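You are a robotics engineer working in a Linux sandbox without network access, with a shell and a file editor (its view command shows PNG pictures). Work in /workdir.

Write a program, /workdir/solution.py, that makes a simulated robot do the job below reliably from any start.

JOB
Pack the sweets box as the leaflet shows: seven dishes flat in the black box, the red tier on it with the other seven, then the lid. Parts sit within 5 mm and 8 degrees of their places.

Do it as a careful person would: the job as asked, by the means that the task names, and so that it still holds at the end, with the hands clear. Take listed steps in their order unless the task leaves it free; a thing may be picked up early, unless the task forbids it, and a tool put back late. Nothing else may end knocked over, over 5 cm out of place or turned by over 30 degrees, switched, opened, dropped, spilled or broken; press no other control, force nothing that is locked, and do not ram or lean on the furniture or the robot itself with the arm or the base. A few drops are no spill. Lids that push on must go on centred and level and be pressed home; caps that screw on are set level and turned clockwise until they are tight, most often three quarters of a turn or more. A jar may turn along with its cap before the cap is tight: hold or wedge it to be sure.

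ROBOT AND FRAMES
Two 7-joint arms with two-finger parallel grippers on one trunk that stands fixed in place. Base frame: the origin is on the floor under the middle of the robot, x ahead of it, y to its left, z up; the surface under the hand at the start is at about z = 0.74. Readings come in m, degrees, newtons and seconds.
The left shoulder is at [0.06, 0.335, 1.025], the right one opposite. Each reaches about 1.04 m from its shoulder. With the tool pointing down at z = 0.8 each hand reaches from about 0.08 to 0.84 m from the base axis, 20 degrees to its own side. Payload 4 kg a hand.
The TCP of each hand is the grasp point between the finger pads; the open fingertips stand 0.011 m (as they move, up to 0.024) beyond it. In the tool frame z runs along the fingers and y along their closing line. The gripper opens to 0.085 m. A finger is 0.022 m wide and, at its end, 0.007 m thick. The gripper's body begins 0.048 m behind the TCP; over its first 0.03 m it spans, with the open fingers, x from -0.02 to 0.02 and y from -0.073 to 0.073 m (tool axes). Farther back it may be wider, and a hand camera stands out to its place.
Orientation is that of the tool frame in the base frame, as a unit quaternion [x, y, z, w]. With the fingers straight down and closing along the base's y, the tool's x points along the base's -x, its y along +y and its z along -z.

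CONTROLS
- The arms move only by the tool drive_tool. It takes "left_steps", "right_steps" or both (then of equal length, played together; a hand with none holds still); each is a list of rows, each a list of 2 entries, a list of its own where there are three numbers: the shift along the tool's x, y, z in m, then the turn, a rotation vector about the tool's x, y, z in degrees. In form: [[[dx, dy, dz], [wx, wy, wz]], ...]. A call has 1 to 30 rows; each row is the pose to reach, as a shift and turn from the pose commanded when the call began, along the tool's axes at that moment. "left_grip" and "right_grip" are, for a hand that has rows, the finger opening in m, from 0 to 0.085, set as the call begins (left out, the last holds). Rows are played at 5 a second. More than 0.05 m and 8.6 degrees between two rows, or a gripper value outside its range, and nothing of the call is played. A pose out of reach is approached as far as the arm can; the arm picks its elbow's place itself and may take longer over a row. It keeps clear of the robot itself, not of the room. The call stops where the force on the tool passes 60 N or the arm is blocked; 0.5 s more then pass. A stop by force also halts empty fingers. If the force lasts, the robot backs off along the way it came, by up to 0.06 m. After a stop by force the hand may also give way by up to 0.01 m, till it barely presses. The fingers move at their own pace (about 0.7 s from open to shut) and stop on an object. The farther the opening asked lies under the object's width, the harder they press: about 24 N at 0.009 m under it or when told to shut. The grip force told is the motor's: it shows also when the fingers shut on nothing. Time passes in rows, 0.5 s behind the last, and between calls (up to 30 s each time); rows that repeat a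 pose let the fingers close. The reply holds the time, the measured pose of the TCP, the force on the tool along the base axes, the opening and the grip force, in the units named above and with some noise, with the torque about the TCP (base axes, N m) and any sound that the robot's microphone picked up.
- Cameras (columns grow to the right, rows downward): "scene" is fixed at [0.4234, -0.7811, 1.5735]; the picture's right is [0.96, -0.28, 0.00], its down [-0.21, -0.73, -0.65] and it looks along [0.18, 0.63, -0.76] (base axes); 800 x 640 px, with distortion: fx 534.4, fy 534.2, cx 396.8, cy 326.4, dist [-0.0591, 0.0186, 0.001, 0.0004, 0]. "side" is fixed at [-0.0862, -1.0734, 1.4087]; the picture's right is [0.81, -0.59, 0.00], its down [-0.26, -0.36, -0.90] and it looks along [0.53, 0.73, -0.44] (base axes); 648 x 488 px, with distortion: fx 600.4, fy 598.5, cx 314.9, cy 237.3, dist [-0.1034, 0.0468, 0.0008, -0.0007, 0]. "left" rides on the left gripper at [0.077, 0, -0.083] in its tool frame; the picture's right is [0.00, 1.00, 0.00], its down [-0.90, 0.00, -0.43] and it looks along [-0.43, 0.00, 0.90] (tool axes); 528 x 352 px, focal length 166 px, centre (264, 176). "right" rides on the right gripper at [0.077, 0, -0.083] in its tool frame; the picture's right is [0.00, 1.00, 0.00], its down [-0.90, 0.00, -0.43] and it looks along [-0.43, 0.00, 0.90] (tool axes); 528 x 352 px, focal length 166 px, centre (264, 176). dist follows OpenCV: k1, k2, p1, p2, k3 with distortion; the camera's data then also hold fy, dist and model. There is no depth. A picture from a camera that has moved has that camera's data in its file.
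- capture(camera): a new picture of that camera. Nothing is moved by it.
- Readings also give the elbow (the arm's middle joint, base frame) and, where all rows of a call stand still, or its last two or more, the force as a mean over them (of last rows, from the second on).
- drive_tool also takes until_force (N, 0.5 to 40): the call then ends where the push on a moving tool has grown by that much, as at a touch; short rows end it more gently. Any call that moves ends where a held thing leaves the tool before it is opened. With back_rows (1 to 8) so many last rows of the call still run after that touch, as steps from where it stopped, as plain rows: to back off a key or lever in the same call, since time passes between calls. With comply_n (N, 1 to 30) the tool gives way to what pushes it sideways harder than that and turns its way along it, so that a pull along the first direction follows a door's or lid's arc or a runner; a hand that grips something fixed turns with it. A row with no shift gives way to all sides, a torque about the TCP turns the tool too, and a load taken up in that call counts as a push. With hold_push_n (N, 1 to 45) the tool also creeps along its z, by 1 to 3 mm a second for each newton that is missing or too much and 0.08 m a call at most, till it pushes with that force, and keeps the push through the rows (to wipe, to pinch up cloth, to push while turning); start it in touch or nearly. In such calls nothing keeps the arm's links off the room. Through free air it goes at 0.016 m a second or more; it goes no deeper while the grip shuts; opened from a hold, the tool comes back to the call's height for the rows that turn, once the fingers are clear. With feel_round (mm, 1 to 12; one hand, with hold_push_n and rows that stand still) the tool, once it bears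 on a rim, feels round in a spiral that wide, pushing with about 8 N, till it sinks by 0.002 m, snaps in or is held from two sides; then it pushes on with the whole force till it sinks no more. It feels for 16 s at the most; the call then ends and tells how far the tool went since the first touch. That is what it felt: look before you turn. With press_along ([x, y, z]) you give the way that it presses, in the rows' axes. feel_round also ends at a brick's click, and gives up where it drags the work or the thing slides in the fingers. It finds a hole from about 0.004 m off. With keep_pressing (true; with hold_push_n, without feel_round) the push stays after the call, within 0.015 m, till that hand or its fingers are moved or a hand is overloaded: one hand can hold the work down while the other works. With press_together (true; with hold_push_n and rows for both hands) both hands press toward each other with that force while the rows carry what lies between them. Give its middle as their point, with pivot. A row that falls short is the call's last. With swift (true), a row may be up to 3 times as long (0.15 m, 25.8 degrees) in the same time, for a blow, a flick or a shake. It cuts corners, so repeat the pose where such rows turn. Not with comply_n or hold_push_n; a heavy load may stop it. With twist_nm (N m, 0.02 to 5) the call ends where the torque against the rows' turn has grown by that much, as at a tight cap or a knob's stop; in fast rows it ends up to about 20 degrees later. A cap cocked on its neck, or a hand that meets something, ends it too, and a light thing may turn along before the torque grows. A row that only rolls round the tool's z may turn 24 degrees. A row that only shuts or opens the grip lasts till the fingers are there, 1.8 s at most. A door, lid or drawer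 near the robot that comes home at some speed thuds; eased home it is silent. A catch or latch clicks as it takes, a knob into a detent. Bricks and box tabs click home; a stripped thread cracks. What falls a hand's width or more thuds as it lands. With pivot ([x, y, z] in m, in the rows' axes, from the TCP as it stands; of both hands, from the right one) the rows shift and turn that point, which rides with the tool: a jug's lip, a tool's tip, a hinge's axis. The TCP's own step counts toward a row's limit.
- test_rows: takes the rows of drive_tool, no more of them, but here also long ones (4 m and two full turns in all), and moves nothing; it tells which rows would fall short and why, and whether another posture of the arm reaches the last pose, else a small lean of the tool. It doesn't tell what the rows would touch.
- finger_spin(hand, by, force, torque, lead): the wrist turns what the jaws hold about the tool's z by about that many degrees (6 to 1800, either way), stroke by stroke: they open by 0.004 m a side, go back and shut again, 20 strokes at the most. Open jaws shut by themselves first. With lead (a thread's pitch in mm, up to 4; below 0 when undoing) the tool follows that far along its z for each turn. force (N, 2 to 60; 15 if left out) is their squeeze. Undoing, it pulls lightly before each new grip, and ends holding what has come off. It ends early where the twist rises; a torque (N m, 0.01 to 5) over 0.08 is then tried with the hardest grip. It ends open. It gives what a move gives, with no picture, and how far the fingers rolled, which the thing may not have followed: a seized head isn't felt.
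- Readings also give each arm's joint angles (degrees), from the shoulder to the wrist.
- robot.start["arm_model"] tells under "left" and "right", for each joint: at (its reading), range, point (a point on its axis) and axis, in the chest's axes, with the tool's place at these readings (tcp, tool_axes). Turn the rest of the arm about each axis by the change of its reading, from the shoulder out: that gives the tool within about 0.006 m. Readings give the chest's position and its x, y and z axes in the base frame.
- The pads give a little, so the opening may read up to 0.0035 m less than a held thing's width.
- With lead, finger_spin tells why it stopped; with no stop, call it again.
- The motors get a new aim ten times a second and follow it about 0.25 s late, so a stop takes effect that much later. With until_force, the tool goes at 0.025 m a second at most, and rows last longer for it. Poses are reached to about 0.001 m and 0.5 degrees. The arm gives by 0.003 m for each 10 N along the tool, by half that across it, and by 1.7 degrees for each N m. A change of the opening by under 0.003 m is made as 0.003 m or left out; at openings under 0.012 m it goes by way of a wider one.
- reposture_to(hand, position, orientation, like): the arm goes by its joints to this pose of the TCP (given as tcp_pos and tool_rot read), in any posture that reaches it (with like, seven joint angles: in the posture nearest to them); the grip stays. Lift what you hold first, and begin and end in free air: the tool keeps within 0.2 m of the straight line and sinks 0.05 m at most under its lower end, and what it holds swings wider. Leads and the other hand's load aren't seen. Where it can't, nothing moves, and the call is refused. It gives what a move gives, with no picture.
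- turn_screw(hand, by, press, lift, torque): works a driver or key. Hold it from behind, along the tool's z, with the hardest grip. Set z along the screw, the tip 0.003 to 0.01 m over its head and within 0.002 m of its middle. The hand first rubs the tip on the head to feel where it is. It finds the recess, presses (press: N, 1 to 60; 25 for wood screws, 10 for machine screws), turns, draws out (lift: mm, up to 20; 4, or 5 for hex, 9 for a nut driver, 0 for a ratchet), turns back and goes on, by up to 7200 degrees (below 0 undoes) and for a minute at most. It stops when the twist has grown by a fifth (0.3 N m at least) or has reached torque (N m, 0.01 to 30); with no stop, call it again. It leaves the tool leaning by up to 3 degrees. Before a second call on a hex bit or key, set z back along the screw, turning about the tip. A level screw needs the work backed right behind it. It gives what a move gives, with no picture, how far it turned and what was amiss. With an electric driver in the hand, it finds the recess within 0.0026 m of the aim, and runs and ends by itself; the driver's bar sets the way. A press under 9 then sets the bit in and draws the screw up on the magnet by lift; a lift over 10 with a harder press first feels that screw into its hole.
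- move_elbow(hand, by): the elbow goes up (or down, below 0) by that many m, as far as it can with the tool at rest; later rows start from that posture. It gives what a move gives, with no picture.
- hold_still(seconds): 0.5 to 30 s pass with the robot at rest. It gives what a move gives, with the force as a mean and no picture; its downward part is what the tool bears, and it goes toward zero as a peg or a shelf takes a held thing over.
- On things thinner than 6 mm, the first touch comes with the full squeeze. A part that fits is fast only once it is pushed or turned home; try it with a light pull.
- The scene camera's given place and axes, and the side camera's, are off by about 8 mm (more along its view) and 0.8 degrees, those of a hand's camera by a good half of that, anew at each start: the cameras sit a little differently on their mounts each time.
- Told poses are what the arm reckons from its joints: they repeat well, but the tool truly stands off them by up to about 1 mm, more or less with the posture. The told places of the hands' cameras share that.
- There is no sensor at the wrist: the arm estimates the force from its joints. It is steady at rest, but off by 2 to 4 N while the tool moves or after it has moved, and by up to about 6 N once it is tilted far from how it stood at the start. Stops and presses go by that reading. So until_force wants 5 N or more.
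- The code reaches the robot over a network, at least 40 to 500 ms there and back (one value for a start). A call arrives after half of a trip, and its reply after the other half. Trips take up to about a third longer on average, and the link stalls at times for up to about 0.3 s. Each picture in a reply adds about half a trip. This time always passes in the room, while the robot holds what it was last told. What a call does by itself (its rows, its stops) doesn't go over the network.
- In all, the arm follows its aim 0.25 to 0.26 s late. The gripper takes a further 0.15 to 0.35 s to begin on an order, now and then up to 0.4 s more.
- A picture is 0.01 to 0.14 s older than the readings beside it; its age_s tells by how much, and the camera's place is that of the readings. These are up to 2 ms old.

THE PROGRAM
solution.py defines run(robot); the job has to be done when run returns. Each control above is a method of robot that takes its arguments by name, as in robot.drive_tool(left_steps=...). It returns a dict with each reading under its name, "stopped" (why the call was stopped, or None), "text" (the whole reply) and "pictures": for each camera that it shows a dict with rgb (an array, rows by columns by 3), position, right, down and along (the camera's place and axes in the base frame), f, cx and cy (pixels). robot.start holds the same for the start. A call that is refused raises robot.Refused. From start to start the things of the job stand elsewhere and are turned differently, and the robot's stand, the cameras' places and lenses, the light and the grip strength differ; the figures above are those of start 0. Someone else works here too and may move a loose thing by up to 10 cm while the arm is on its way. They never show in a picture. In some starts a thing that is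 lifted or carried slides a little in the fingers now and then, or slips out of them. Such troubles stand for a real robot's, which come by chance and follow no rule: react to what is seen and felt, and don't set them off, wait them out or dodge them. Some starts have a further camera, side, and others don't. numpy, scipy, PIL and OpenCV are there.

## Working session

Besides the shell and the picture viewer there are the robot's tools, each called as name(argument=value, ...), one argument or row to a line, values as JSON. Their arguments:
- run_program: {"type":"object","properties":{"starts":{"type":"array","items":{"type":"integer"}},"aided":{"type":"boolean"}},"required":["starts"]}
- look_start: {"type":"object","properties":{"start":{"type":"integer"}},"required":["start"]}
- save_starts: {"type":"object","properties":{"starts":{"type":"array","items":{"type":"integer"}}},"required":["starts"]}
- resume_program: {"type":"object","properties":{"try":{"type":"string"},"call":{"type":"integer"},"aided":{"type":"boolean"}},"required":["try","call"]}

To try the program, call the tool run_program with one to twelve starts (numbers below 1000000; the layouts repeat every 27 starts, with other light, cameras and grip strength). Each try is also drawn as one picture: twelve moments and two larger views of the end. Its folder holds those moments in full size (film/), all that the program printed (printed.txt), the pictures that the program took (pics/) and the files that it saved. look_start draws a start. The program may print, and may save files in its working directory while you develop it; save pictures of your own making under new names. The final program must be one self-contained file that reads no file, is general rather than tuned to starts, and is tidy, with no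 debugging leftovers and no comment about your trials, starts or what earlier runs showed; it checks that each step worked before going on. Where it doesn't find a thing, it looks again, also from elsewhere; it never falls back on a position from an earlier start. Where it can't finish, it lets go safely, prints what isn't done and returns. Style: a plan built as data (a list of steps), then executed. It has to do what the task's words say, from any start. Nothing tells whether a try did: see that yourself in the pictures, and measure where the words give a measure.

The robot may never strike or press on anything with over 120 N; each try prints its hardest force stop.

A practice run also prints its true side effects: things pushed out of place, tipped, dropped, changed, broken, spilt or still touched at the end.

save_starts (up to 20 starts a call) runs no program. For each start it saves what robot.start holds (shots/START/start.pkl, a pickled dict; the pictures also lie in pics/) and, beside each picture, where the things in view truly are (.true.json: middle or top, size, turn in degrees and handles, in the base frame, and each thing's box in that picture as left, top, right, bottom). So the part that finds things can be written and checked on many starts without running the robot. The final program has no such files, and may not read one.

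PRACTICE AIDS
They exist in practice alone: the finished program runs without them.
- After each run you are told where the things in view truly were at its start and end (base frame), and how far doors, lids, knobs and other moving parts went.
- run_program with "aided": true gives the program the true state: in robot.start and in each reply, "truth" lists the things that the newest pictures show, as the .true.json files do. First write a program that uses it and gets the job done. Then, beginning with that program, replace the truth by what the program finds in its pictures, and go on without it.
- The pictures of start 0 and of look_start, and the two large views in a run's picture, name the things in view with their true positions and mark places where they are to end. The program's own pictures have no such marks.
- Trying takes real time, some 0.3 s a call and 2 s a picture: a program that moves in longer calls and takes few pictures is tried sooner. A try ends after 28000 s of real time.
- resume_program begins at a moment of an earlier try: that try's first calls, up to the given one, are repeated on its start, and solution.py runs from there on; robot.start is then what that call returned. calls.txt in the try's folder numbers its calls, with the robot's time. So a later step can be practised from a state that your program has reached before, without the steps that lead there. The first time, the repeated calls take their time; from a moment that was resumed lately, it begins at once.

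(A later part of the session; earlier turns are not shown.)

```bash
cd /workdir; cat > tmp/layouts.py <<'E'
import json,pickle,cv2,numpy as np
tiles=[]
allp={}
for i in range(27):
    s=pickle.load(open(f'shots/{i}/start.pkl','rb'))
    th={}
    for c in ['scene','side','left','right']:
        try: d=json.load(open(f'shots/{i}/pics/000_{c}.true.json'))
        except Exception: continue
        for x in d['things']: th[(x['name'],tuple(x['centre']))]=x
    im=np.full((300,500,3),255,np.uint8)
    P=lambda x,y:(int(250-y*280),int(300-(x-0.1)*280))
    for x in th.values():
        c=np.array(x['centre'][:2]);a=np.radians(x['yaw']);R=np.array([[np.cos(a),-np.sin(a)],[np.sin(a),np.cos(a)]])
        pts=[P(*(c+R@(np.array(q)*x['size'][:2])/2)) for q in [(1,1),(-1,1),(-1,-1),(1,-1)]]
        col={'swe':(0,0,0),'upp':(0,0,150),'red':(0,0,255),'gre':(0,180,0),'blu':(255,0,0),'whi':(150,150,150),'yel':(0,200,230),'tea':(160,160,0),'pur':(200,0,130),'pin':(200,150,255),'ora':(0,128,255)}[x['name'][:3]]
        cv2.polylines(im,[np.array(pts)],True,col,1)
        allp.setdefault(x['name'],[]).append(x['centre'][:2])
    for y in (0.335,-0.335): cv2.circle(im,P(0.06,y),4,(0,0,0),-1); cv2.circle(im,P(0.06,y),int(0.83*280),(200,200,200),1)
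    cv2.putText(im,str(i),(5,20),0,0.7,(0,0,0),1); cv2.rectangle(im,(0,0),(499,299),(0,0,0))
    tiles.append(im)
    b=[x for x in th.values() if x['name'] in('sweets box','upper tier','sweets box lid')]
    print(i,len(th),list(s['pictures']),np.round(s['pictures']['scene']['position'],2),round(s['pictures']['scene']['f']),s['pictures']['left']['f'],s['pictures']['right']['f'],s['pictures']['left']['rgb'].shape,[(x['centre'][:2],x['yaw']) for x in b], s['left_tool_rot'],s['right_tool_rot'])
tiles.append(np.full((300,500,3),255,np.uint8))
cv2.imwrite('tmp/lay.png',np.vstack([np.hstack(tiles[k*4:k*4+4]) for k in range(7)]))
for k,v in allp.items(): print(k,len(v),np.min(v,0),np.max(v,0))
E
python3 tmp/layouts.py
```

```text
0 16 ['scene', 'right', 'left', 'side'] [ 0.42 -0.78  1.57] 534 166.1 166.1 (352, 528, 3) [([0.572, -0.074], -90.0), ([0.823, 0.083], -87.0), ([0.859, -0.14], -97.0)] [-0.001, 1.0, 0.0, 0.0] [0.0, 1.0, 0.0, 0.0]
1 16 ['scene', 'right', 'left', 'side'] [0.34 0.83 1.41] 656 166.1 166.1 (352, 528, 3) [([0.576, -0.021], -85.0), ([0.84, 0.108], -90.0), ([0.837, -0.121], -90.0)] [0.001, 1.0, 0.0, 0.0] [0.0, 1.0, 0.0, 0.0]
2 16 ['scene', 'right', 'left', 'side'] [ 1.46 -0.46  1.88] 819 166.1 166.1 (352, 528, 3) [([0.588, 0.093], 164.0), ([0.834, 0.193], -93.0), ([0.839, -0.097], -173.0)] [-0.001, 1.0, -0.001, -0.001] [0.0, 1.0, 0.0, 0.0]
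3 16 ['scene', 'right', 'left', 'side'] [ 0.6  -0.7   1.48] 562 166.1 166.1 (352, 528, 3) [([0.574, 0.148], -76.0), ([0.791, 0.324], -65.0), ([0.849, 0.05], -77.0)] [-0.002, 1.0, -0.001, 0.0] [0.0, 1.0, 0.001, 0.001]
4 16 ['scene', 'right', 'left', 'side'] [0.97 0.61 1.61] 587 166.1 166.1 (352, 528, 3) [([0.545, 0.026], -96.0), ([0.837, 0.051], -102.0), ([0.8, -0.162], 178.0)] [0.0, 1.0, 0.0, 0.0] [-0.001, 1.0, 0.0, 0.0]
5 16 ['scene', 'right', 'left', 'side'] [ 0.39 -0.9   1.51] 559 166.1 166.1 (352, 528, 3) [([0.561, -0.086], -91.0), ([0.812, 0.036], -84.0), ([0.824, -0.214], -9.0)] [0.001, 1.0, 0.0, -0.001] [0.0, 1.0, 0.0, 0.0]
6 16 ['scene', 'right', 'left', 'side'] [ 0.24 -1.24  2.09] 819 166.1 166.1 (352, 528, 3) [([0.533, 0.055], -90.0), ([0.826, 0.18], -86.0), ([0.817, -0.042], -98.0)] [0.0, 1.0, 0.0, 0.0] [0.0, 1.0, 0.0, 0.0]
7 16 ['scene', 'right', 'left', 'side'] [ 0.42 -0.75  1.68] 502 166.1 166.1 (352, 528, 3) [([0.586, -0.049], -80.0), ([0.851, 0.051], -96.0), ([0.82, -0.187], -89.0)] [0.0, 1.0, 0.0, -0.001] [0.0, 1.0, 0.0, 0.0]
8 16 ['scene', 'right', 'left', 'side'] [ 0.19 -0.72  1.47] 604 166.1 166.1 (352, 528, 3) [([0.596, -0.02], -177.0), ([0.82, 0.091], -88.0), ([0.833, -0.122], -93.0)] [0.0, 1.0, 0.0, 0.001] [0.0, 1.0, 0.0, 0.0]
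9 16 ['scene', 'right', 'left', 'side'] [ 0.46 -0.75  1.61] 538 166.1 166.1 (352, 528, 3) [([0.613, -0.113], -84.0), ([0.812, 0.025], -84.0), ([0.866, -0.192], 10.0)] [-0.001, 1.0, 0.0, 0.0] [0.0, 1.0, 0.0, 0.001]
10 16 ['scene', 'right', 'left', 'side'] [-0.23 -1.23  2.13] 819 166.1 166.1 (352, 528, 3) [([0.51, -0.225], -20.0), ([0.817, -0.169], -98.0), ([0.755, -0.401], 173.0)] [0.0, 1.0, 0.0, 0.0] [0.0, 1.0, 0.0, 0.0]
11 16 ['scene', 'right', 'left', 'side'] [1.24 0.16 1.72] 656 166.1 166.1 (352, 528, 3) [([0.569, -0.026], -83.0), ([0.846, 0.179], -77.0), ([0.86, -0.11], -88.0)] [0.0, 1.0, 0.0, 0.001] [0.001, 1.0, 0.0, 0.0]
12 16 ['scene', 'right', 'left', 'side'] [0.26 0.89 1.73] 819 166.1 166.1 (352, 528, 3) [([0.564, -0.242], -98.0), ([0.815, -0.154], -99.0), ([0.785, -0.382], 75.0)] [0.0, 1.0, 0.0, 0.0] [0.0, 1.0, 0.0, 0.001]
13 16 ['scene', 'right', 'left', 'side'] [ 0.57 -0.6   1.69] 492 166.1 166.1 (352, 528, 3) [([0.531, 0.065], -84.0), ([0.747, 0.209], -174.0), ([0.811, -0.026], -79.0)] [0.0, 1.0, 0.0, 0.0] [0.0, 1.0, 0.0, 0.0]
14 16 ['scene', 'right', 'left', 'side'] [ 0.52 -0.87  1.43] 642 166.1 166.1 (352, 528, 3) [([0.6, 0.019], -94.0), ([0.83, 0.145], -91.0), ([0.841, -0.078], 2.0)] [-0.001, 1.0, -0.001, 0.001] [0.0, 1.0, 0.0, 0.0]
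15 16 ['scene', 'right', 'left', 'side'] [ 0.18 -0.82  1.4 ] 620 166.1 166.1 (352, 528, 3) [([0.531, -0.102], -175.0), ([0.824, 0.047], -83.0), ([0.831, -0.25], -91.0)] [0.0, 1.0, 0.0, 0.001] [0.0, 1.0, 0.0, 0.002]
16 16 ['scene', 'right', 'left', 'side'] [ 0.41 -0.77  1.53] 569 166.1 166.1 (352, 528, 3) [([0.574, 0.038], -97.0), ([0.853, 0.1], -96.0), ([0.775, -0.127], 3.0)] [0.0, 1.0, 0.001, 0.001] [0.001, 1.0, 0.001, 0.0]
17 16 ['scene', 'right', 'left', 'side'] [0.49 0.53 1.7 ] 572 166.1 166.1 (352, 528, 3) [([0.551, -0.082], -92.0), ([0.814, 0.054], -79.0), ([0.814, -0.175], -94.0)] [0.0, 1.0, 0.0, 0.001] [0.001, 1.0, 0.0, 0.0]
18 16 ['scene', 'right', 'left', 'side'] [ 0.06 -0.91  1.52] 569 166.1 166.1 (352, 528, 3) [([0.546, -0.211], -103.0), ([0.853, -0.146], 71.0), ([0.772, -0.388], -84.0)] [0.0, 1.0, 0.0, 0.0] [-0.003, 1.0, -0.001, 0.001]
19 16 ['scene', 'right', 'left', 'side'] [ 1.16 -0.67  2.04] 819 166.1 166.1 (352, 528, 3) [([0.587, -0.04], -103.0), ([0.818, 0.126], -93.0), ([0.818, -0.166], -99.0)] [-0.001, 1.0, 0.0, 0.001] [0.0, 1.0, 0.001, 0.001]
20 16 ['scene', 'right', 'left', 'side'] [ 1.36 -0.15  1.56] 582 166.1 166.1 (352, 528, 3) [([0.578, -0.026], -82.0), ([0.848, 0.067], -101.0), ([0.84, -0.174], -100.0)] [0.001, 1.0, 0.0, 0.0] [0.0, 1.0, 0.0, 0.0]
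21 16 ['scene', 'right', 'left', 'side'] [0.5  0.74 1.51] 580 166.1 166.1 (352, 528, 3) [([0.566, -0.023], -87.0), ([0.875, 0.083], 10.0), ([0.833, -0.209], -95.0)] [0.0, 1.0, -0.001, 0.001] [0.001, 1.0, 0.0, 0.0]
22 16 ['scene', 'right', 'left', 'side'] [0.01 1.03 1.59] 819 166.1 166.1 (352, 528, 3) [([0.541, -0.014], -92.0), ([0.802, 0.083], -78.0), ([0.817, -0.236], 10.0)] [0.0, 1.0, 0.0, 0.0] [0.0, 1.0, 0.0, -0.001]
23 16 ['scene', 'right', 'left', 'side'] [-0.03  1.34  1.89] 819 166.1 166.1 (352, 528, 3) [([0.567, -0.006], -98.0), ([0.818, 0.089], -92.0), ([0.836, -0.15], -161.0)] [0.0, 1.0, 0.0, -0.001] [0.001, 1.0, 0.0, 0.001]
24 16 ['scene', 'right', 'left', 'side'] [ 0.36 -0.83  1.4 ] 624 166.1 166.1 (352, 528, 3) [([0.581, 0.03], -84.0), ([0.811, 0.143], -99.0), ([0.816, -0.094], -94.0)] [-0.002, 1.0, 0.0, 0.001] [-0.001, 1.0, 0.001, 0.0]
25 16 ['scene', 'right', 'left', 'side'] [0.16 0.8  1.39] 717 166.1 166.1 (352, 528, 3) [([0.587, 0.05], 4.0), ([0.856, 0.222], -82.0), ([0.875, -0.013], -88.0)] [0.0, 1.0, 0.0, 0.0] [0.001, 1.0, 0.001, 0.001]
26 16 ['scene', 'right', 'left', 'side'] [ 0.42 -0.65  1.72] 519 166.1 166.1 (352, 528, 3) [([0.61, -0.035], -87.0), ([0.855, 0.129], 101.0), ([0.855, -0.127], -90.0)] [0.0, 1.0, -0.001, 0.001] [0.001, 1.0, 0.0, 0.0]
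sweets box 27 [ 0.51  -0.242] [0.613 0.148]
upper tier 27 [ 0.747 -0.169] [0.875 0.324]
sweets box lid 27 [ 0.755 -0.401] [0.875 0.05 ]
red red date dish 54 [0.404 0.068] [0.731 0.588]
green pumpkin seed dish 27 [ 0.617 -0.1  ] [0.769 0.404]
blue dried plum dish 27 [ 0.463 -0.066] [0.799 0.398]
white lotus seed dish 27 [0.556 0.046] [0.904 0.558]
yellow candied ginger dish 54 [ 0.465 -0.1  ] [0.872 0.542]
teal melon seed dish 54 [ 0.343 -0.651] [ 0.834 -0.071]
purple longan dish 54 [ 0.394 -0.689] [ 0.907 -0.135]
pink peanut dish 54 [ 0.423 -0.649] [ 0.845 -0.077]
```

View /workdir/tmp/lay.png

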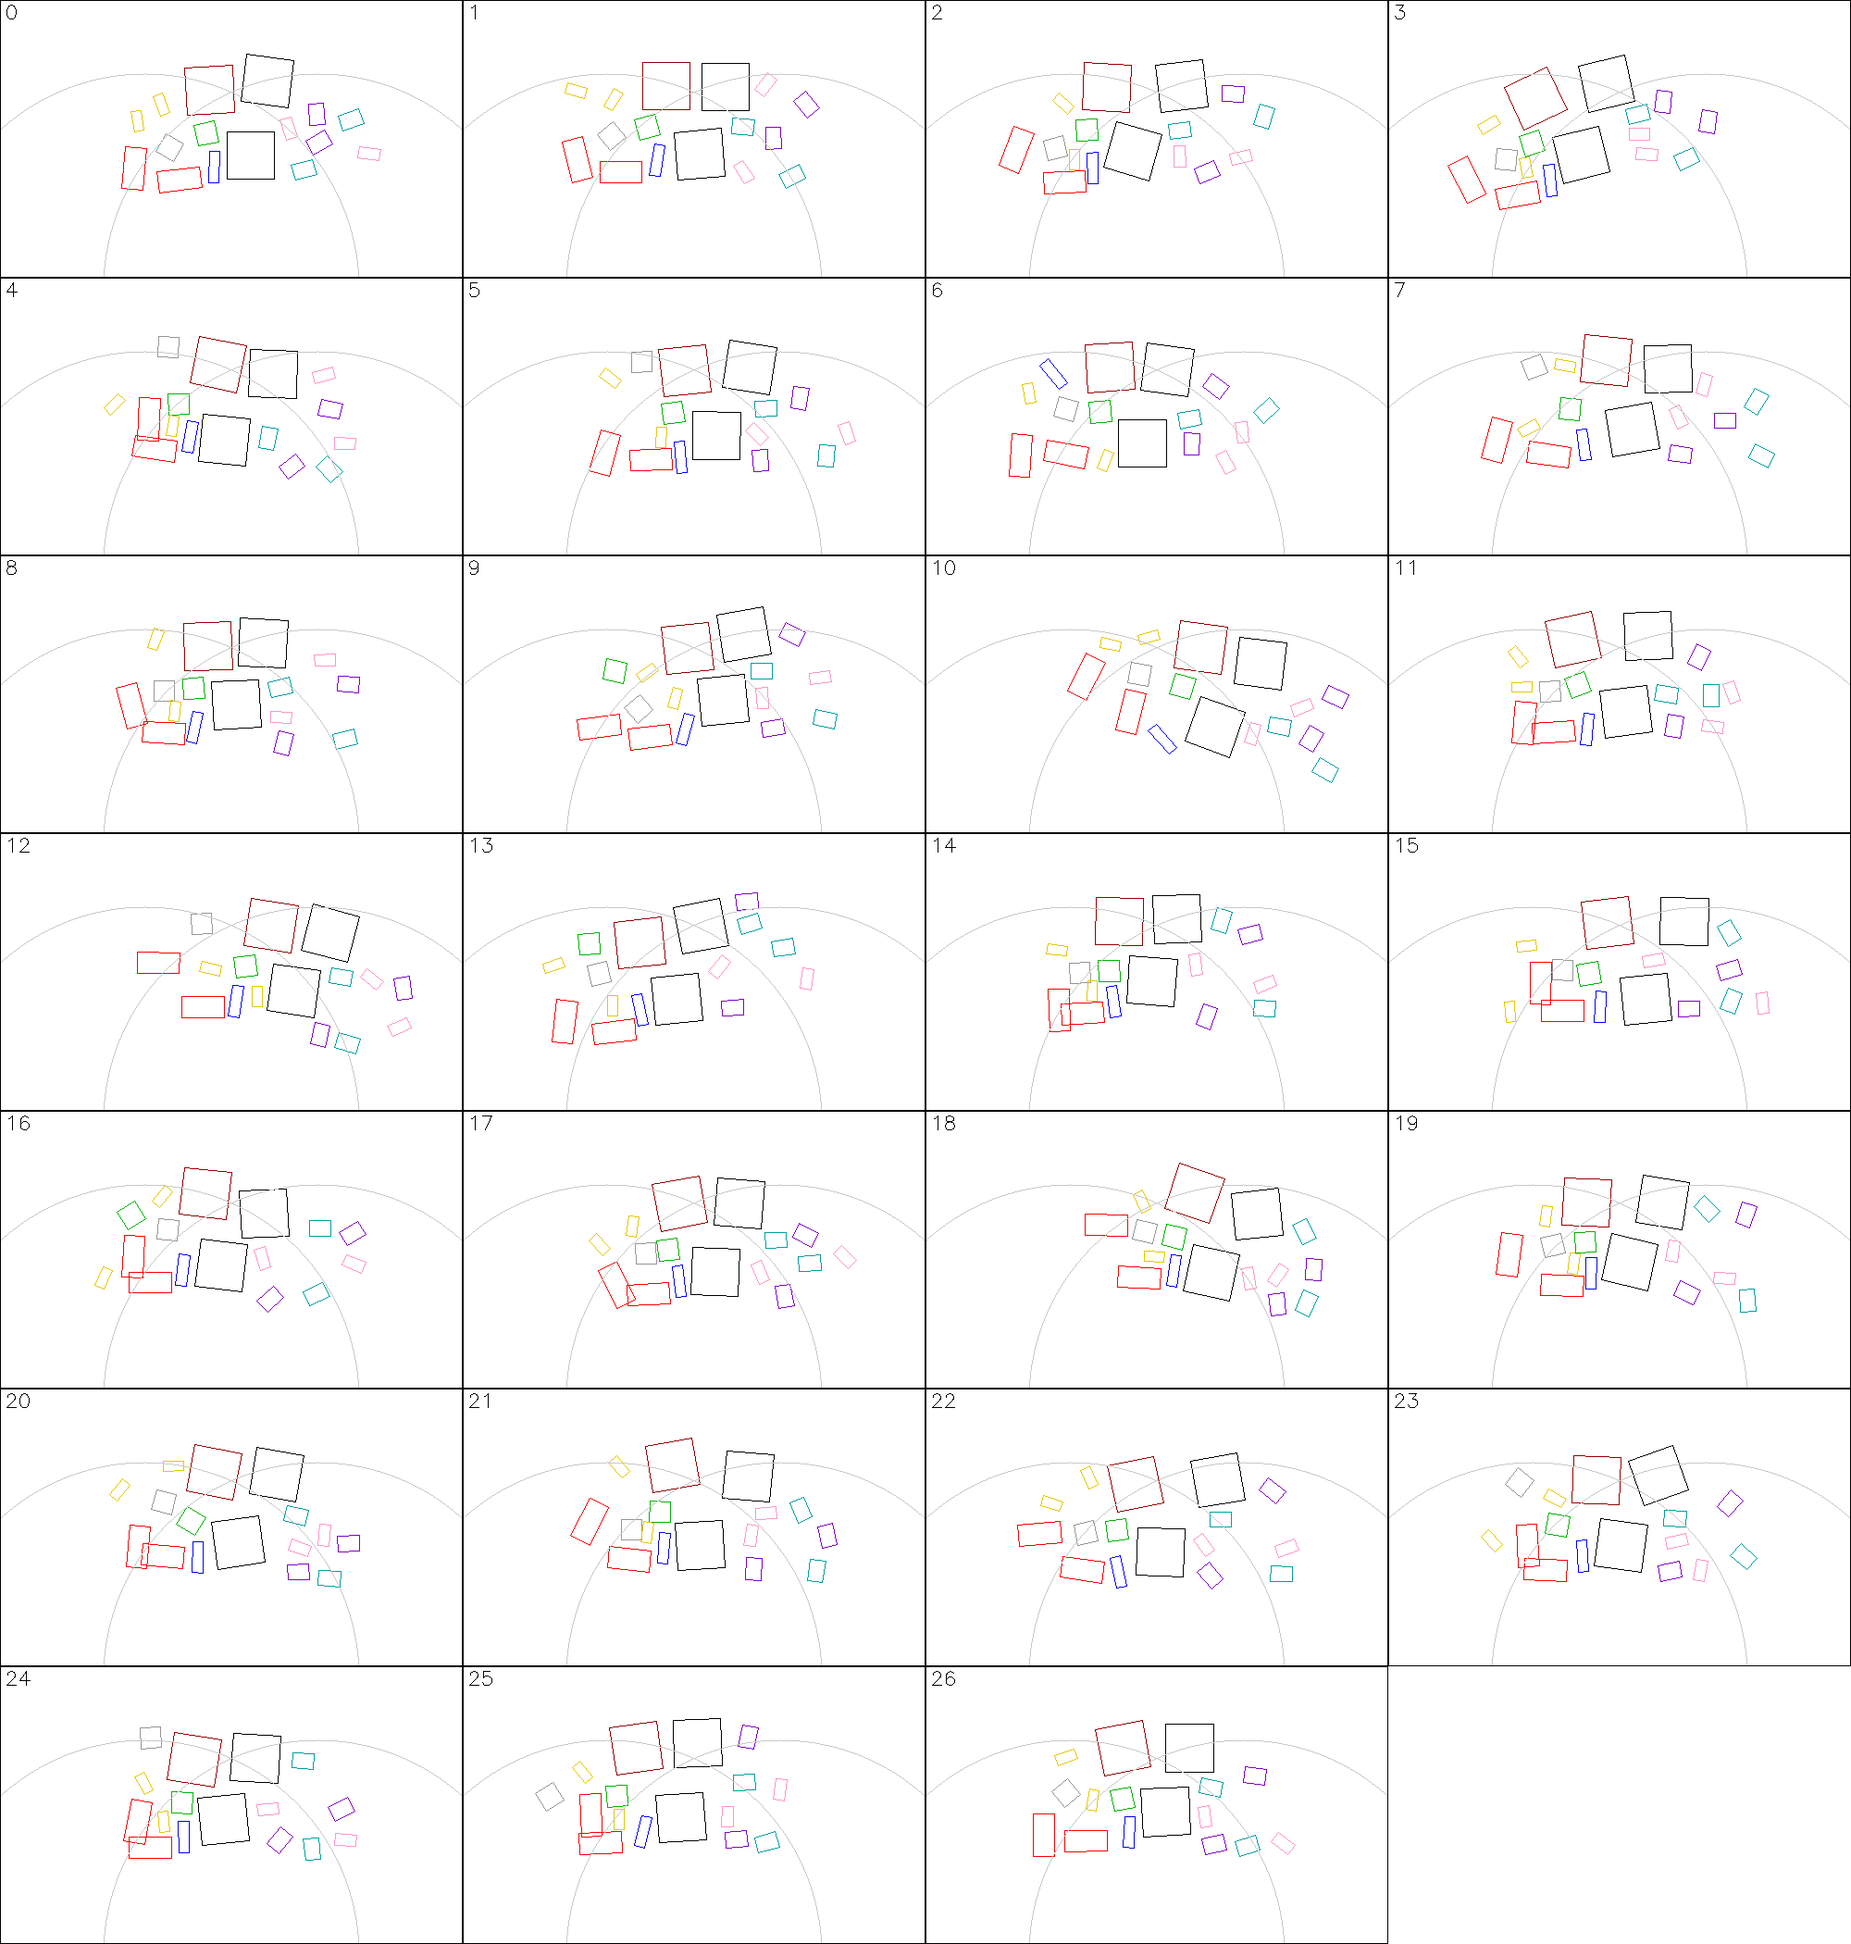

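look_start(
  start=2,
)

```text
clock: 0.0
left_tcp_pos: [0.5405, 0.3168, 0.9902]
left_tool_rot: [-0.001, 1.0, -0.001, -0.001]
left_contact_force: [0.0, 0.0, 0.0]
left_wrist_torque: [0.0, 0.0, 0.0]
left_width: 0.0852
left_grip_force: 0.0
left_joint angles: [-26.4, 33.5, -47.0, 82.1, 24.6, 75.1, 157.7]
left_elbow: [0.262, 0.4379, 1.3782]
right_tcp_pos: [0.5215, -0.1535, 0.9921]
right_tool_rot: [0.0, 1.0, 0.0, 0.0]
right_contact_force: [0.0, 0.0, 0.0]
right_wrist_torque: [0.0, 0.0, 0.0]
right_width: 0.0852
right_grip_force: 0.0
right_joint angles: [-2.0, 32.9, -39.0, 79.3, 20.7, 75.0, 142.2]
right_elbow: [0.2852, -0.3452, 1.38]
chest position: [0.0002, 0.0001, 1.0248]
chest axes: [[1.0, 0.0, 0.0], [0.0, 1.0, 0.0], [0.0, 0.0, 1.0]]
pictures: runs/003_start2/pics/000_scene.png, runs/003_start2/pics/000_right.png, runs/003_start2/pics/000_left.png, runs/003_start2/pics/000_side.png
```

```bash
cd /workdir; python3 -c "
import cv2, numpy as np
ims=[cv2.imread(f'shots/{i}/pics/000_{c}.png') for i in (2,4,10) for c in ('left','right')]
m=np.vstack([np.hstack(ims[k:k+2]) for k in (0,2,4)])
cv2.imwrite('tmp/m1.png',cv2.resize(m,None,fx=1.6,fy=1.6,interpolation=cv2.INTER_CUBIC))
"; ls pics
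```

```text
(no output)
```

View /workdir/tmp/m1.png

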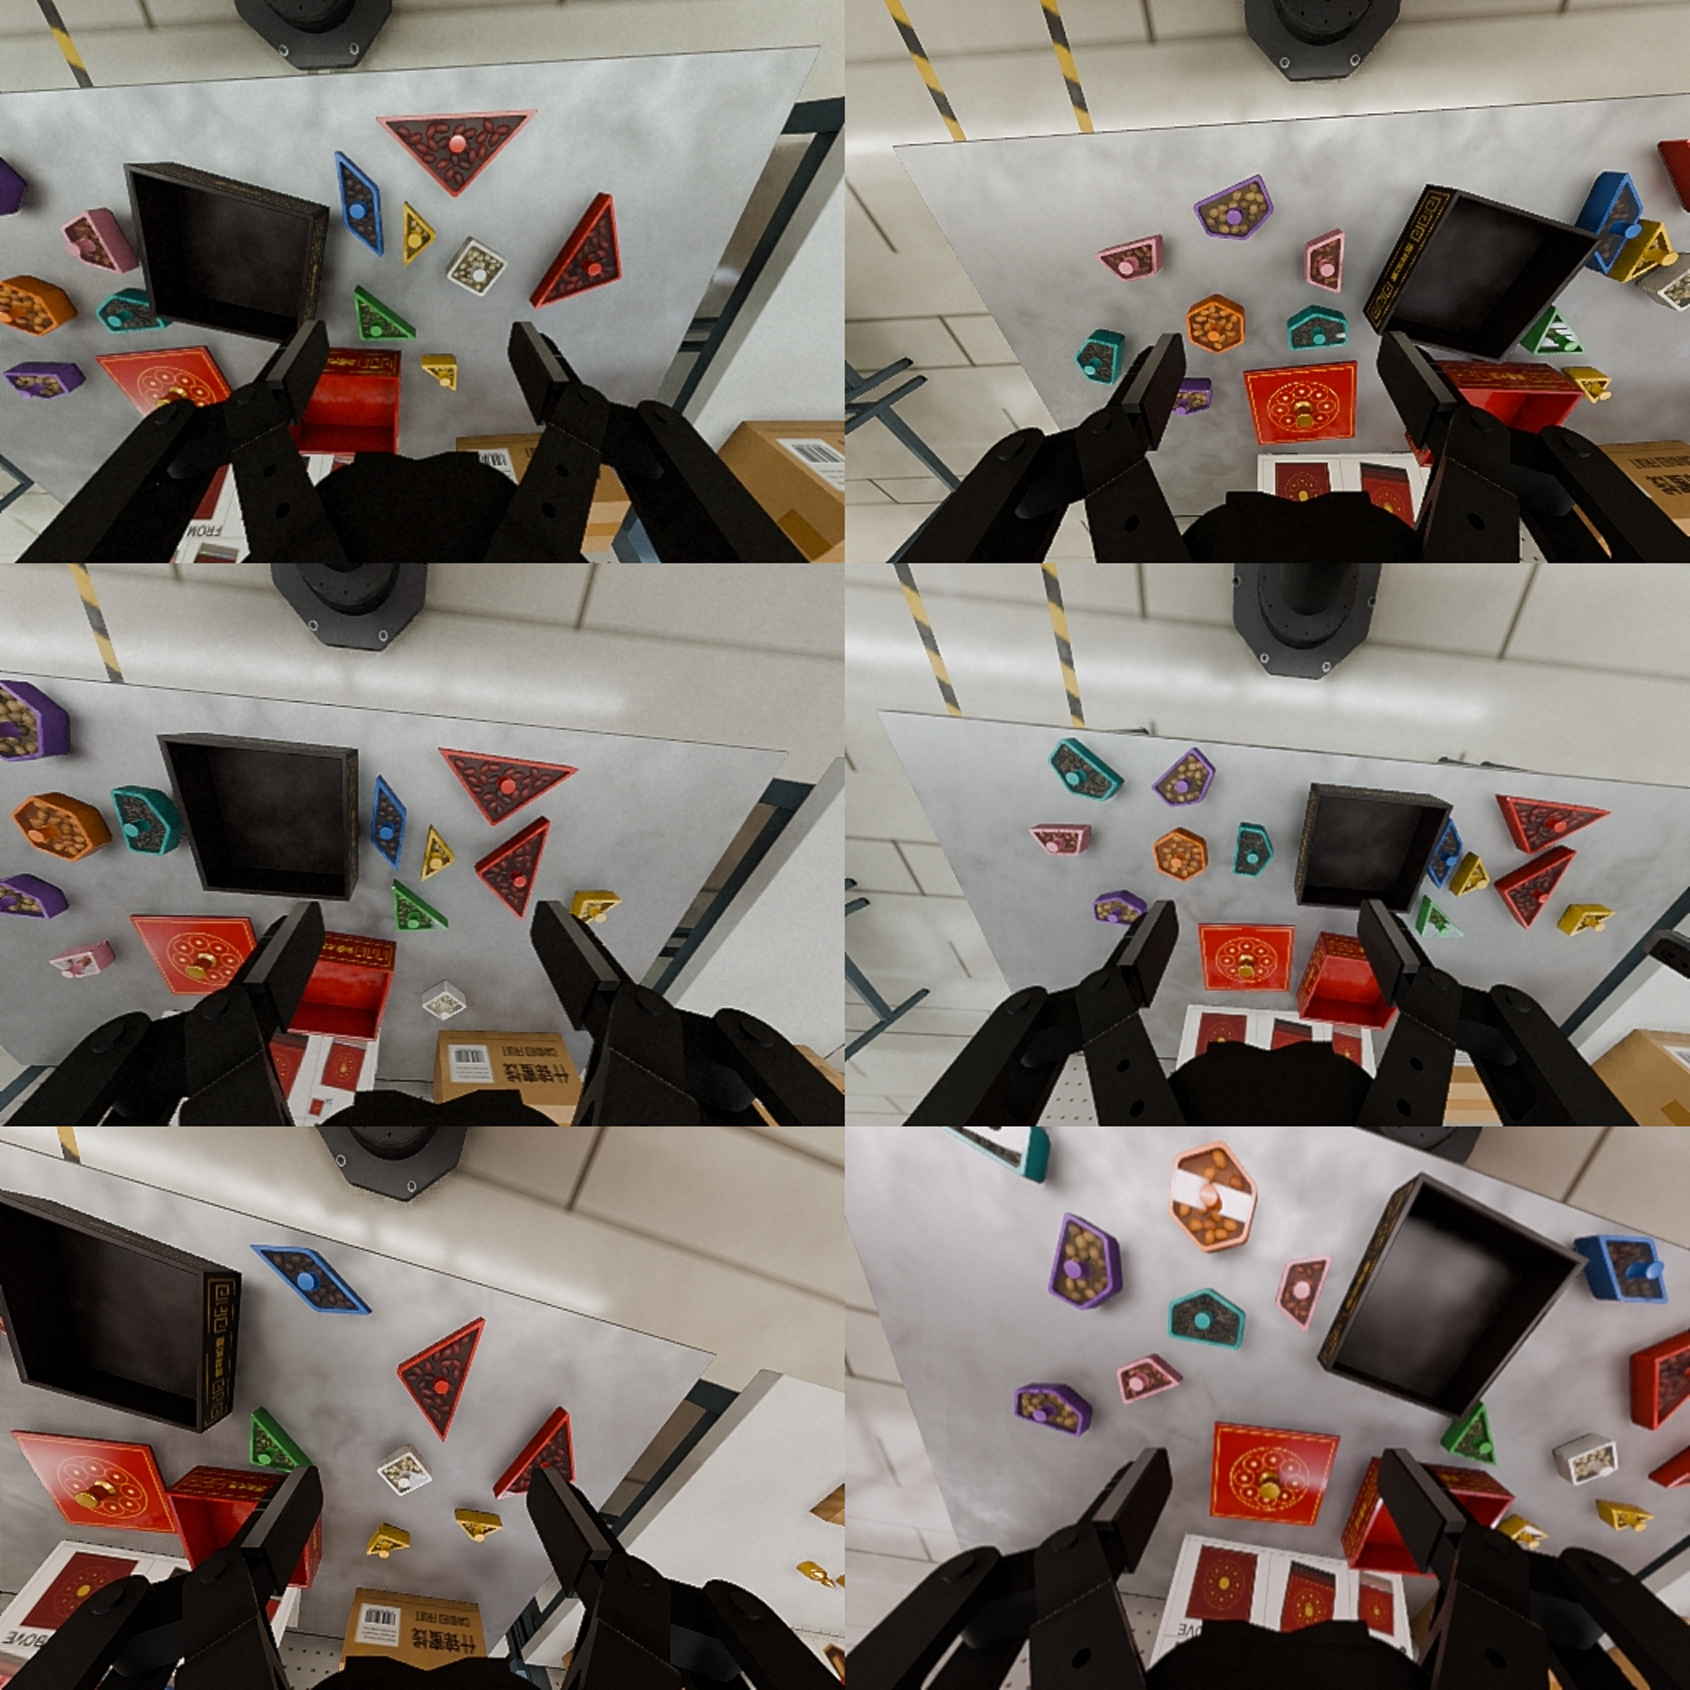

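View /workdir/runs/003_start2/pics/000_scene.png

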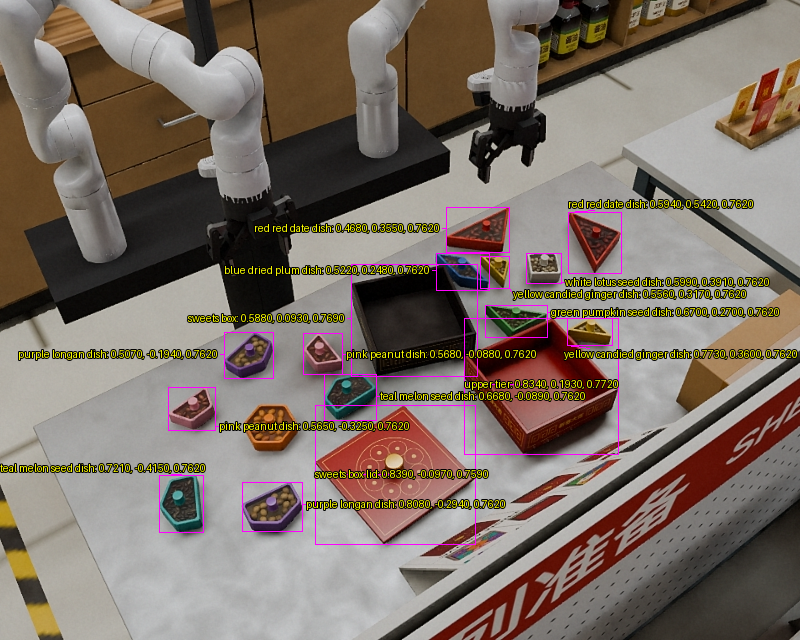

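```bash
cd /workdir; cat > tmp/cams.py <<'E'
import json,pickle,cv2,numpy as np
from scipy.spatial.transform import Rotation as Rot
np.set_printoptions(precision=4,suppress=True)
for i in range(0,27,2):
    s=pickle.load(open(f'shots/{i}/start.pkl','rb'))
    for h in ('left','right'):
        R=Rot.from_quat(s[h+'_tool_rot']).as_matrix(); p=s['pictures'][h]
        print(i,h,R.T@(p['position']-s[h+'_tcp_pos']),R.T@p['right'],R.T@p['along'],p['f'],p['cx'],p['cy'],p.get('dist'))
E
python3 tmp/cams.py; pip list 2>/dev/null | head -50; ls runs runs/*
```

```text
0 left [ 0.0758  0.0006 -0.0818] [-0.0021  1.      0.0005] [-0.4296 -0.0014  0.903 ] 166.1 264.0 176.0 None
0 right [ 0.0767  0.0006 -0.0821] [-0.0013  1.      0.0011] [-0.4297 -0.0015  0.903 ] 166.1 264.0 176.0 None
2 left [ 0.076   0.0009 -0.0818] [-0.0014  1.      0.0011] [-0.4322 -0.0016  0.9017] 166.1 264.0 176.0 None
2 right [ 0.0769  0.0008 -0.0823] [-0.0005  1.      0.002 ] [-0.4319 -0.0019  0.9019] 166.1 264.0 176.0 None
4 left [ 0.0758  0.0009 -0.0821] [ 0.0012  1.     -0.0007] [-0.4296  0.0012  0.903 ] 166.1 264.0 176.0 None
4 right [ 0.0766  0.0006 -0.0824] [ 0.0004  1.     -0.0007] [-0.4299  0.0008  0.9029] 166.1 264.0 176.0 None
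6 left [ 0.0757  0.0008 -0.0821] [-0.0003  1.     -0.0006] [-0.4293  0.0003  0.9032] 166.1 264.0 176.0 None
6 right [ 0.0768  0.0008 -0.0823] [ 0.     1.    -0.001] [-0.4307  0.001   0.9025] 166.1 264.0 176.0 None
8 left [ 0.0758  0.0003 -0.082 ] [ 0.0007  1.     -0.0002] [-0.4303  0.0005  0.9028] 166.1 264.0 176.0 None
8 right [ 0.0767  0.0007 -0.0824] [ 0.0006  1.     -0.0002] [-0.4312  0.0004  0.9022] 166.1 264.0 176.0 None
10 left [ 0.0758  0.0003 -0.0823] [0.0005 1.     0.0003] [-0.4318 -0.0001  0.902 ] 166.1 264.0 176.0 None
10 right [ 0.0769  0.0007 -0.082 ] [-0.0001  1.      0.0007] [-0.4314 -0.0007  0.9022] 166.1 264.0 176.0 None
12 left [ 0.0759  0.0006 -0.082 ] [-0.0007  1.      0.0005] [-0.43   -0.0007  0.9028] 166.1 264.0 176.0 None
12 right [ 0.0766  0.001  -0.0822] [-0.0013  1.     -0.0001] [-0.4295 -0.0005  0.9031] 166.1 264.0 176.0 None
14 left [ 0.0759  0.0008 -0.0818] [-0.      1.     -0.0013] [-0.4306  0.0011  0.9026] 166.1 264.0 176.0 None
14 right [ 0.0767  0.0005 -0.0822] [ 0.0008  1.     -0.0004] [-0.4318  0.0007  0.902 ] 166.1 264.0 176.0 None
16 left [ 0.0756  0.0008 -0.0822] [-0.0015  1.      0.0015] [-0.4313 -0.002   0.9023] 166.1 264.0 176.0 None
16 right [ 0.0768  0.0007 -0.0819] [-0.0018  1.      0.0029] [-0.4319 -0.0034  0.902 ] 166.1 264.0 176.0 None
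18 left [ 0.0758  0.0006 -0.0822] [ 0.0024  1.     -0.0008] [-0.4292  0.0018  0.9032] 166.1 264.0 176.0 None
18 right [ 0.0765  0.001  -0.0822] [ 0.0005  1.     -0.0017] [-0.4299  0.0017  0.903 ] 166.1 264.0 176.0 None
20 left [ 0.0758  0.0007 -0.082 ] [-0.0008  1.      0.0005] [-0.4301 -0.0008  0.9028] 166.1 264.0 176.0 None
20 right [ 0.0765  0.001  -0.0824] [-0.002  1.     0.   ] [-0.4302 -0.0009  0.9028] 166.1 264.0 176.0 None
22 left [ 0.0757  0.0007 -0.0818] [-0.0018  1.      0.0018] [-0.4299 -0.0024  0.9029] 166.1 264.0 176.0 None
22 right [ 0.0766  0.0006 -0.0823] [-0.0014  1.      0.0022] [-0.4293 -0.0026  0.9031] 166.1 264.0 176.0 None
24 left [ 0.0756  0.0008 -0.0822] [ 0.0002  1.     -0.0002] [-0.4282  0.0003  0.9037] 166.1 264.0 176.0 None
24 right [ 0.0766  0.0008 -0.0824] [0.0017 1.     0.0001] [-0.4285  0.0006  0.9036] 166.1 264.0 176.0 None
26 left [ 0.0754  0.0005 -0.0822] [-0.0007  1.      0.0013] [-0.4302 -0.0015  0.9027] 166.1 264.0 176.0 None
26 right [ 0.0768  0.0008 -0.0822] [-0.0005  1.      0.0015] [-0.4312 -0.0015  0.9023] 166.1 264.0 176.0 None
runs:
003_start2

runs/003_start2:
pics
```

```bash
cd /workdir; mkdir -p dev; cat > dev/exp_common.py <<'E'
import numpy as np, pickle, time
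from scipy.spatial.transform import Rotation as Rot
np.set_printoptions(precision=4, suppress=True, linewidth=160)
def Rz(a): return Rot.from_euler('z', a, degrees=True).as_matrix()
def Ry(a): return Rot.from_euler('y', a, degrees=True).as_matrix()
DOWN=np.diag([-1.,1,-1])
def tool(yaw, tilt=0):
    # yaw: heading of tool x (camera side); tilt>0: fingers lean toward heading (camera goes up)
    return Rz(yaw) @ Ry(-tilt) @ np.diag([1.,-1,-1])
class Ex:
    def __init__(s, robot):
        s.r=robot; s.last=robot.start; s.log=[]
        s.cur={h:[np.array(robot.start[h+'_tcp_pos']),180.,0.] for h in ('left','right')}
        s.R={h:Rot.from_quat(robot.start[h+'_tool_rot']).as_matrix() for h in ('left','right')}
    def go(s,h,p,yaw,tilt=0,grip=None,hold=1,step=0.045,**kw):
        p=np.array(p,float); p0,y0,t0=s.cur[h]
        n=int(max(1,np.ceil(np.linalg.norm(p-p0)/step),np.ceil(np.hypot(yaw-y0,tilt-t0)/7.5)))
        way=[(p0+(p-p0)*k/n,tool(y0+(yaw-y0)*k/n,t0+(tilt-t0)*k/n)) for k in range(1,n+1)]
        way+=[way[-1]]*hold
        pb,Rb=p0,s.R[h]
        while way:
            part,way=way[:30],way[30:]
            rows=[[list(map(float,Rb.T@(q-pb))),list(map(float,Rot.from_matrix(Rb.T@R).as_rotvec(degrees=True)))] for q,R in part]
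            a={h+'_steps':rows}
            if grip is not None: a[h+'_grip']=grip
            t=time.time(); s.last=s.r.drive_tool(**a,**kw); pb,Rb=part[-1]
            print('go',h,p,yaw,tilt,'->',s.last[h+'_tcp_pos'],np.round(Rot.from_matrix(Rb.T@Rot.from_quat(s.last[h+'_tool_rot']).as_matrix()).as_rotvec(degrees=True),2),s.last['stopped'],'J',s.last[h+'_joint angles'],'F',s.last[h+'_contact_force'],'w',s.last[h+'_width'],list(s.last.get('pictures',{})),'t',s.last['clock'],round(time.time()-t,1))
        s.cur[h]=[p,yaw,tilt]; s.R[h]=Rb
        if s.last['stopped']: s.cur[h][0]=np.array(s.last[h+'_tcp_pos'])
        return s.last
    def snap(s,h,tag=''):
        r=s.r.capture(camera=h); r=dict(r); r['tag']=tag; r['hand']=h; s.log.append(r); return r
    def save(s,name='log.pkl'):
        pickle.dump(s.log,open(name,'wb'))
E
cat > dev/e1.py <<'E'
def run(robot):
    e=Ex(robot)
    print([ (t['name'],t['centre']) for t in robot.start['truth']] if isinstance(robot.start['truth'],list) else robot.start['truth'])
    e.go('right',[0.45,-0.45,1.05],180)
    r=e.go('left',[0.55,0.15,0.98],180); print(r['text'])
    r=e.snap('left'); print(r['text']); print(list(r))
    t=robot.test_rows(left_steps=[[[0,0,0],[0,0,-60]],[[-0.3,0,0],[0,0,0]]]); print(t)
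    t=robot.test_rows(left_steps=[[[0,0,0],[0,0,60]]]); print(t)
    for p,yaw,tilt in [([0.55,0.15,0.98],120,0),([0.55,0.15,0.98],60,0),([0.55,0.15,0.98],0,0),([0.6,0.1,0.98],0,20),([0.75,0.1,1.0],0,40),([0.85,0.08,0.98],0,60)]:
        e.go('left',p,yaw,tilt); e.snap('left')
    e.save()
E
cat dev/exp_common.py dev/e1.py > solution.py
```

```text
(no output)
```

run_program(
  starts=[0],
  aided=true,
)

```text
start 0: the program ran to its end; ended at 18 s after 17 calls; force stops 0; side effects: none; picture: runs/004_start0/film.png
truly, at the start (base frame, m): sweets box middle [0.572, -0.074, 0.769], turned -90.0 degrees; upper tier middle [0.823, 0.083, 0.772], turned -87.0 degrees; sweets box lid middle [0.859, -0.14, 0.759], turned -97.0 degrees; red red date dish middle [0.522, 0.374, 0.762], turned 175.0 degrees; red red date dish middle [0.478, 0.2, 0.762], turned 97.0 degrees; green pumpkin seed dish middle [0.656, 0.096, 0.762], turned 12.0 degrees; blue dried plum dish middle [0.527, 0.066, 0.762], turned -1.0 degrees; white lotus seed dish middle [0.602, 0.238, 0.762], turned -30.0 degrees; yellow candied ginger dish middle [0.768, 0.27, 0.762], turned -159.0 degrees; yellow candied ginger dish middle [0.704, 0.361, 0.762], turned 8.0 degrees; teal melon seed dish middle [0.516, -0.28, 0.762], turned -164.0 degrees; teal melon seed dish middle [0.709, -0.462, 0.762], turned 18.0 degrees; purple longan dish middle [0.731, -0.329, 0.762], turned 93.0 degrees; purple longan dish middle [0.621, -0.338, 0.762], turned 30.0 degrees; pink peanut dish middle [0.578, -0.532, 0.762], turned -98.0 degrees; pink peanut dish middle [0.676, -0.222, 0.762], turned 18.0 degrees
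truly, at the end (base frame, m): sweets box middle [0.572, -0.074, 0.769], turned -90.0 degrees; upper tier middle [0.823, 0.083, 0.772], turned -87.0 degrees; sweets box lid middle [0.859, -0.14, 0.759], turned -97.0 degrees; red red date dish middle [0.522, 0.374, 0.762], turned 175.0 degrees; red red date dish middle [0.478, 0.2, 0.762], turned 97.0 degrees; green pumpkin seed dish middle [0.656, 0.096, 0.762], turned 12.0 degrees; blue dried plum dish middle [0.527, 0.066, 0.762], turned -1.0 degrees; white lotus seed dish middle [0.602, 0.238, 0.762], turned -30.0 degrees; yellow candied ginger dish middle [0.768, 0.27, 0.762], turned -159.0 degrees; yellow candied ginger dish middle [0.704, 0.361, 0.762], turned 8.0 degrees; teal melon seed dish middle [0.516, -0.28, 0.762], turned -164.0 degrees; teal melon seed dish middle [0.709, -0.462, 0.762], turned 18.0 degrees; purple longan dish middle [0.731, -0.329, 0.762], turned 93.0 degrees; purple longan dish middle [0.621, -0.338, 0.762], turned 30.0 degrees; pink peanut dish middle [0.578, -0.532, 0.762], turned -98.0 degrees; pink peanut dish middle [0.676, -0.222, 0.762], turned 18.0 degrees
0, 'tilt': 0, 'foot_top_z': [0.74, 0.784]}, {'name': 'white lotus seed dish', 'centre': [0.602, 0.238, 0.762], 'size': [0.079, 0.079, 0.044], 'yaw': -30.0, 'tilt': 0, 'foot_top_z': [0.74, 0.784]}, {'name': 'yellow candied ginger dish', 'centre': [0.768, 0.27, 0.762], 'size': [0.078, 0.039, 0.044], 'yaw': -159.0, 'tilt': 0, 'foot_top_z': [0.74, 0.784]}, {'name': 'yellow candied ginger dish', 'centre': [0.704, 0.361, 0.762], 'size': [0.078, 0.039, 0.044], 'yaw': 8.0, 'tilt': 0, 'foot_top_z': [0.74, 0.784]}, {'name': 'teal melon seed dish', 'centre': [0.516, -0.28, 0.762], 'size': [0.06, 0.084, 0.044], 'yaw': -164.0, 'tilt': 0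, 'foot_top_z': [0.74, 0.784]}, {'name': 'teal melon seed dish', 'centre': [0.709, -0.462, 0.762], 'size': [0.06, 0.084, 0.044], 'yaw': 18.0, 'tilt': 0, 'foot_top_z': [0.74, 0.784]}, {'name': 'purple longan dish', 'centre': [0.731, -0.329, 0.762], 'size': [0.06, 0.084, 0.044], 'yaw': 93.0, 'tilt': 0, 'foot_top_z': [0.74, 0.784]}, {'name': 'purple longan dish', 'centre': [0.621, -0.338, 0.762], 'size': [0.06, 0.084, 0.044], 'yaw': 30.0, 'tilt': 0, 'foot_top_z': [0.74, 0.784]}, {'name': 'pink peanut dish', 'centre': [0.578, -0.532, 0.762], 'size': [0.081, 0.044, 0.044], 'yaw': -98.0, 'tilt': 0, 'foot_top_z': [0.74, 0.784]}, {'name': 'pink peanut dish', 'centre': [0.676, -0.222, 0.762], 'size': [0.081, 0.044, 0.044], 'yaw': 18.0, 'tilt': 0, 'foot_top_z': [0.74, 0.784]}], 'pictures': {}}
go left [0.55 0.15 0.98] 120 0 -> [0.5501, 0.1501, 0.9798] [-0.1   0.06  0.  ] None J [-13.2, 63.7, -96.0, 73.8, 66.0, 102.4, 175.3] F [-2.0, -0.2, -1.0] w 0.0852 [] t 8.5 1.8
go left [0.55 0.15 0.98] 60 0 -> [0.5487, 0.1497, 0.9792] [ -0.16   0.04 -54.08] None J [-9.4, 75.1, -114.9, 74.4, 81.2, 117.5, 175.4] F [-2.0, -0.7, 0.3] w 0.0852 [] t 10.4 1.0
go left [0.55 0.15 0.98] 0 0 -> [0.5484, 0.1486, 0.9794] [  -0.14    0.14 -114.08] None J [-9.2, 75.1, -114.8, 74.4, 81.2, 117.4, 175.4] F [-1.5, -0.4, 0.7] w 0.0852 [] t 12.0 0.7
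go left [0.6  0.1  0.98] 0 20 -> [0.5475, 0.1518, 0.9786] [  20.01  -12.08 -112.67] None J [-9.5, 75.0, -114.6, 74.9, 81.1, 117.5, 175.2] F [-0.5, -1.4, 0.3] w 0.0852 [] t 13.6 0.8
go left [0.75 0.1  1.  ] 0 40 -> [0.5081, 0.236, 0.9584] [  50.73  -16.53 -103.36] None J [-16.9, 69.9, -102.7, 82.3, 70.9, 117.4, 175.2] F [-0.3, -0.4, -1.4] w 0.0852 [] t 15.5 1.0
go left [0.85 0.08 0.98] 0 60 -> [0.505, 0.2449, 0.9501] [ 70.49 -27.6  -92.5 ] None J [-16.9, 69.7, -100.3, 82.9, 70.4, 117.5, 175.4] F [0.4, -0.3, 0.4] w 0.0852 [] t 17.1 0.7
```

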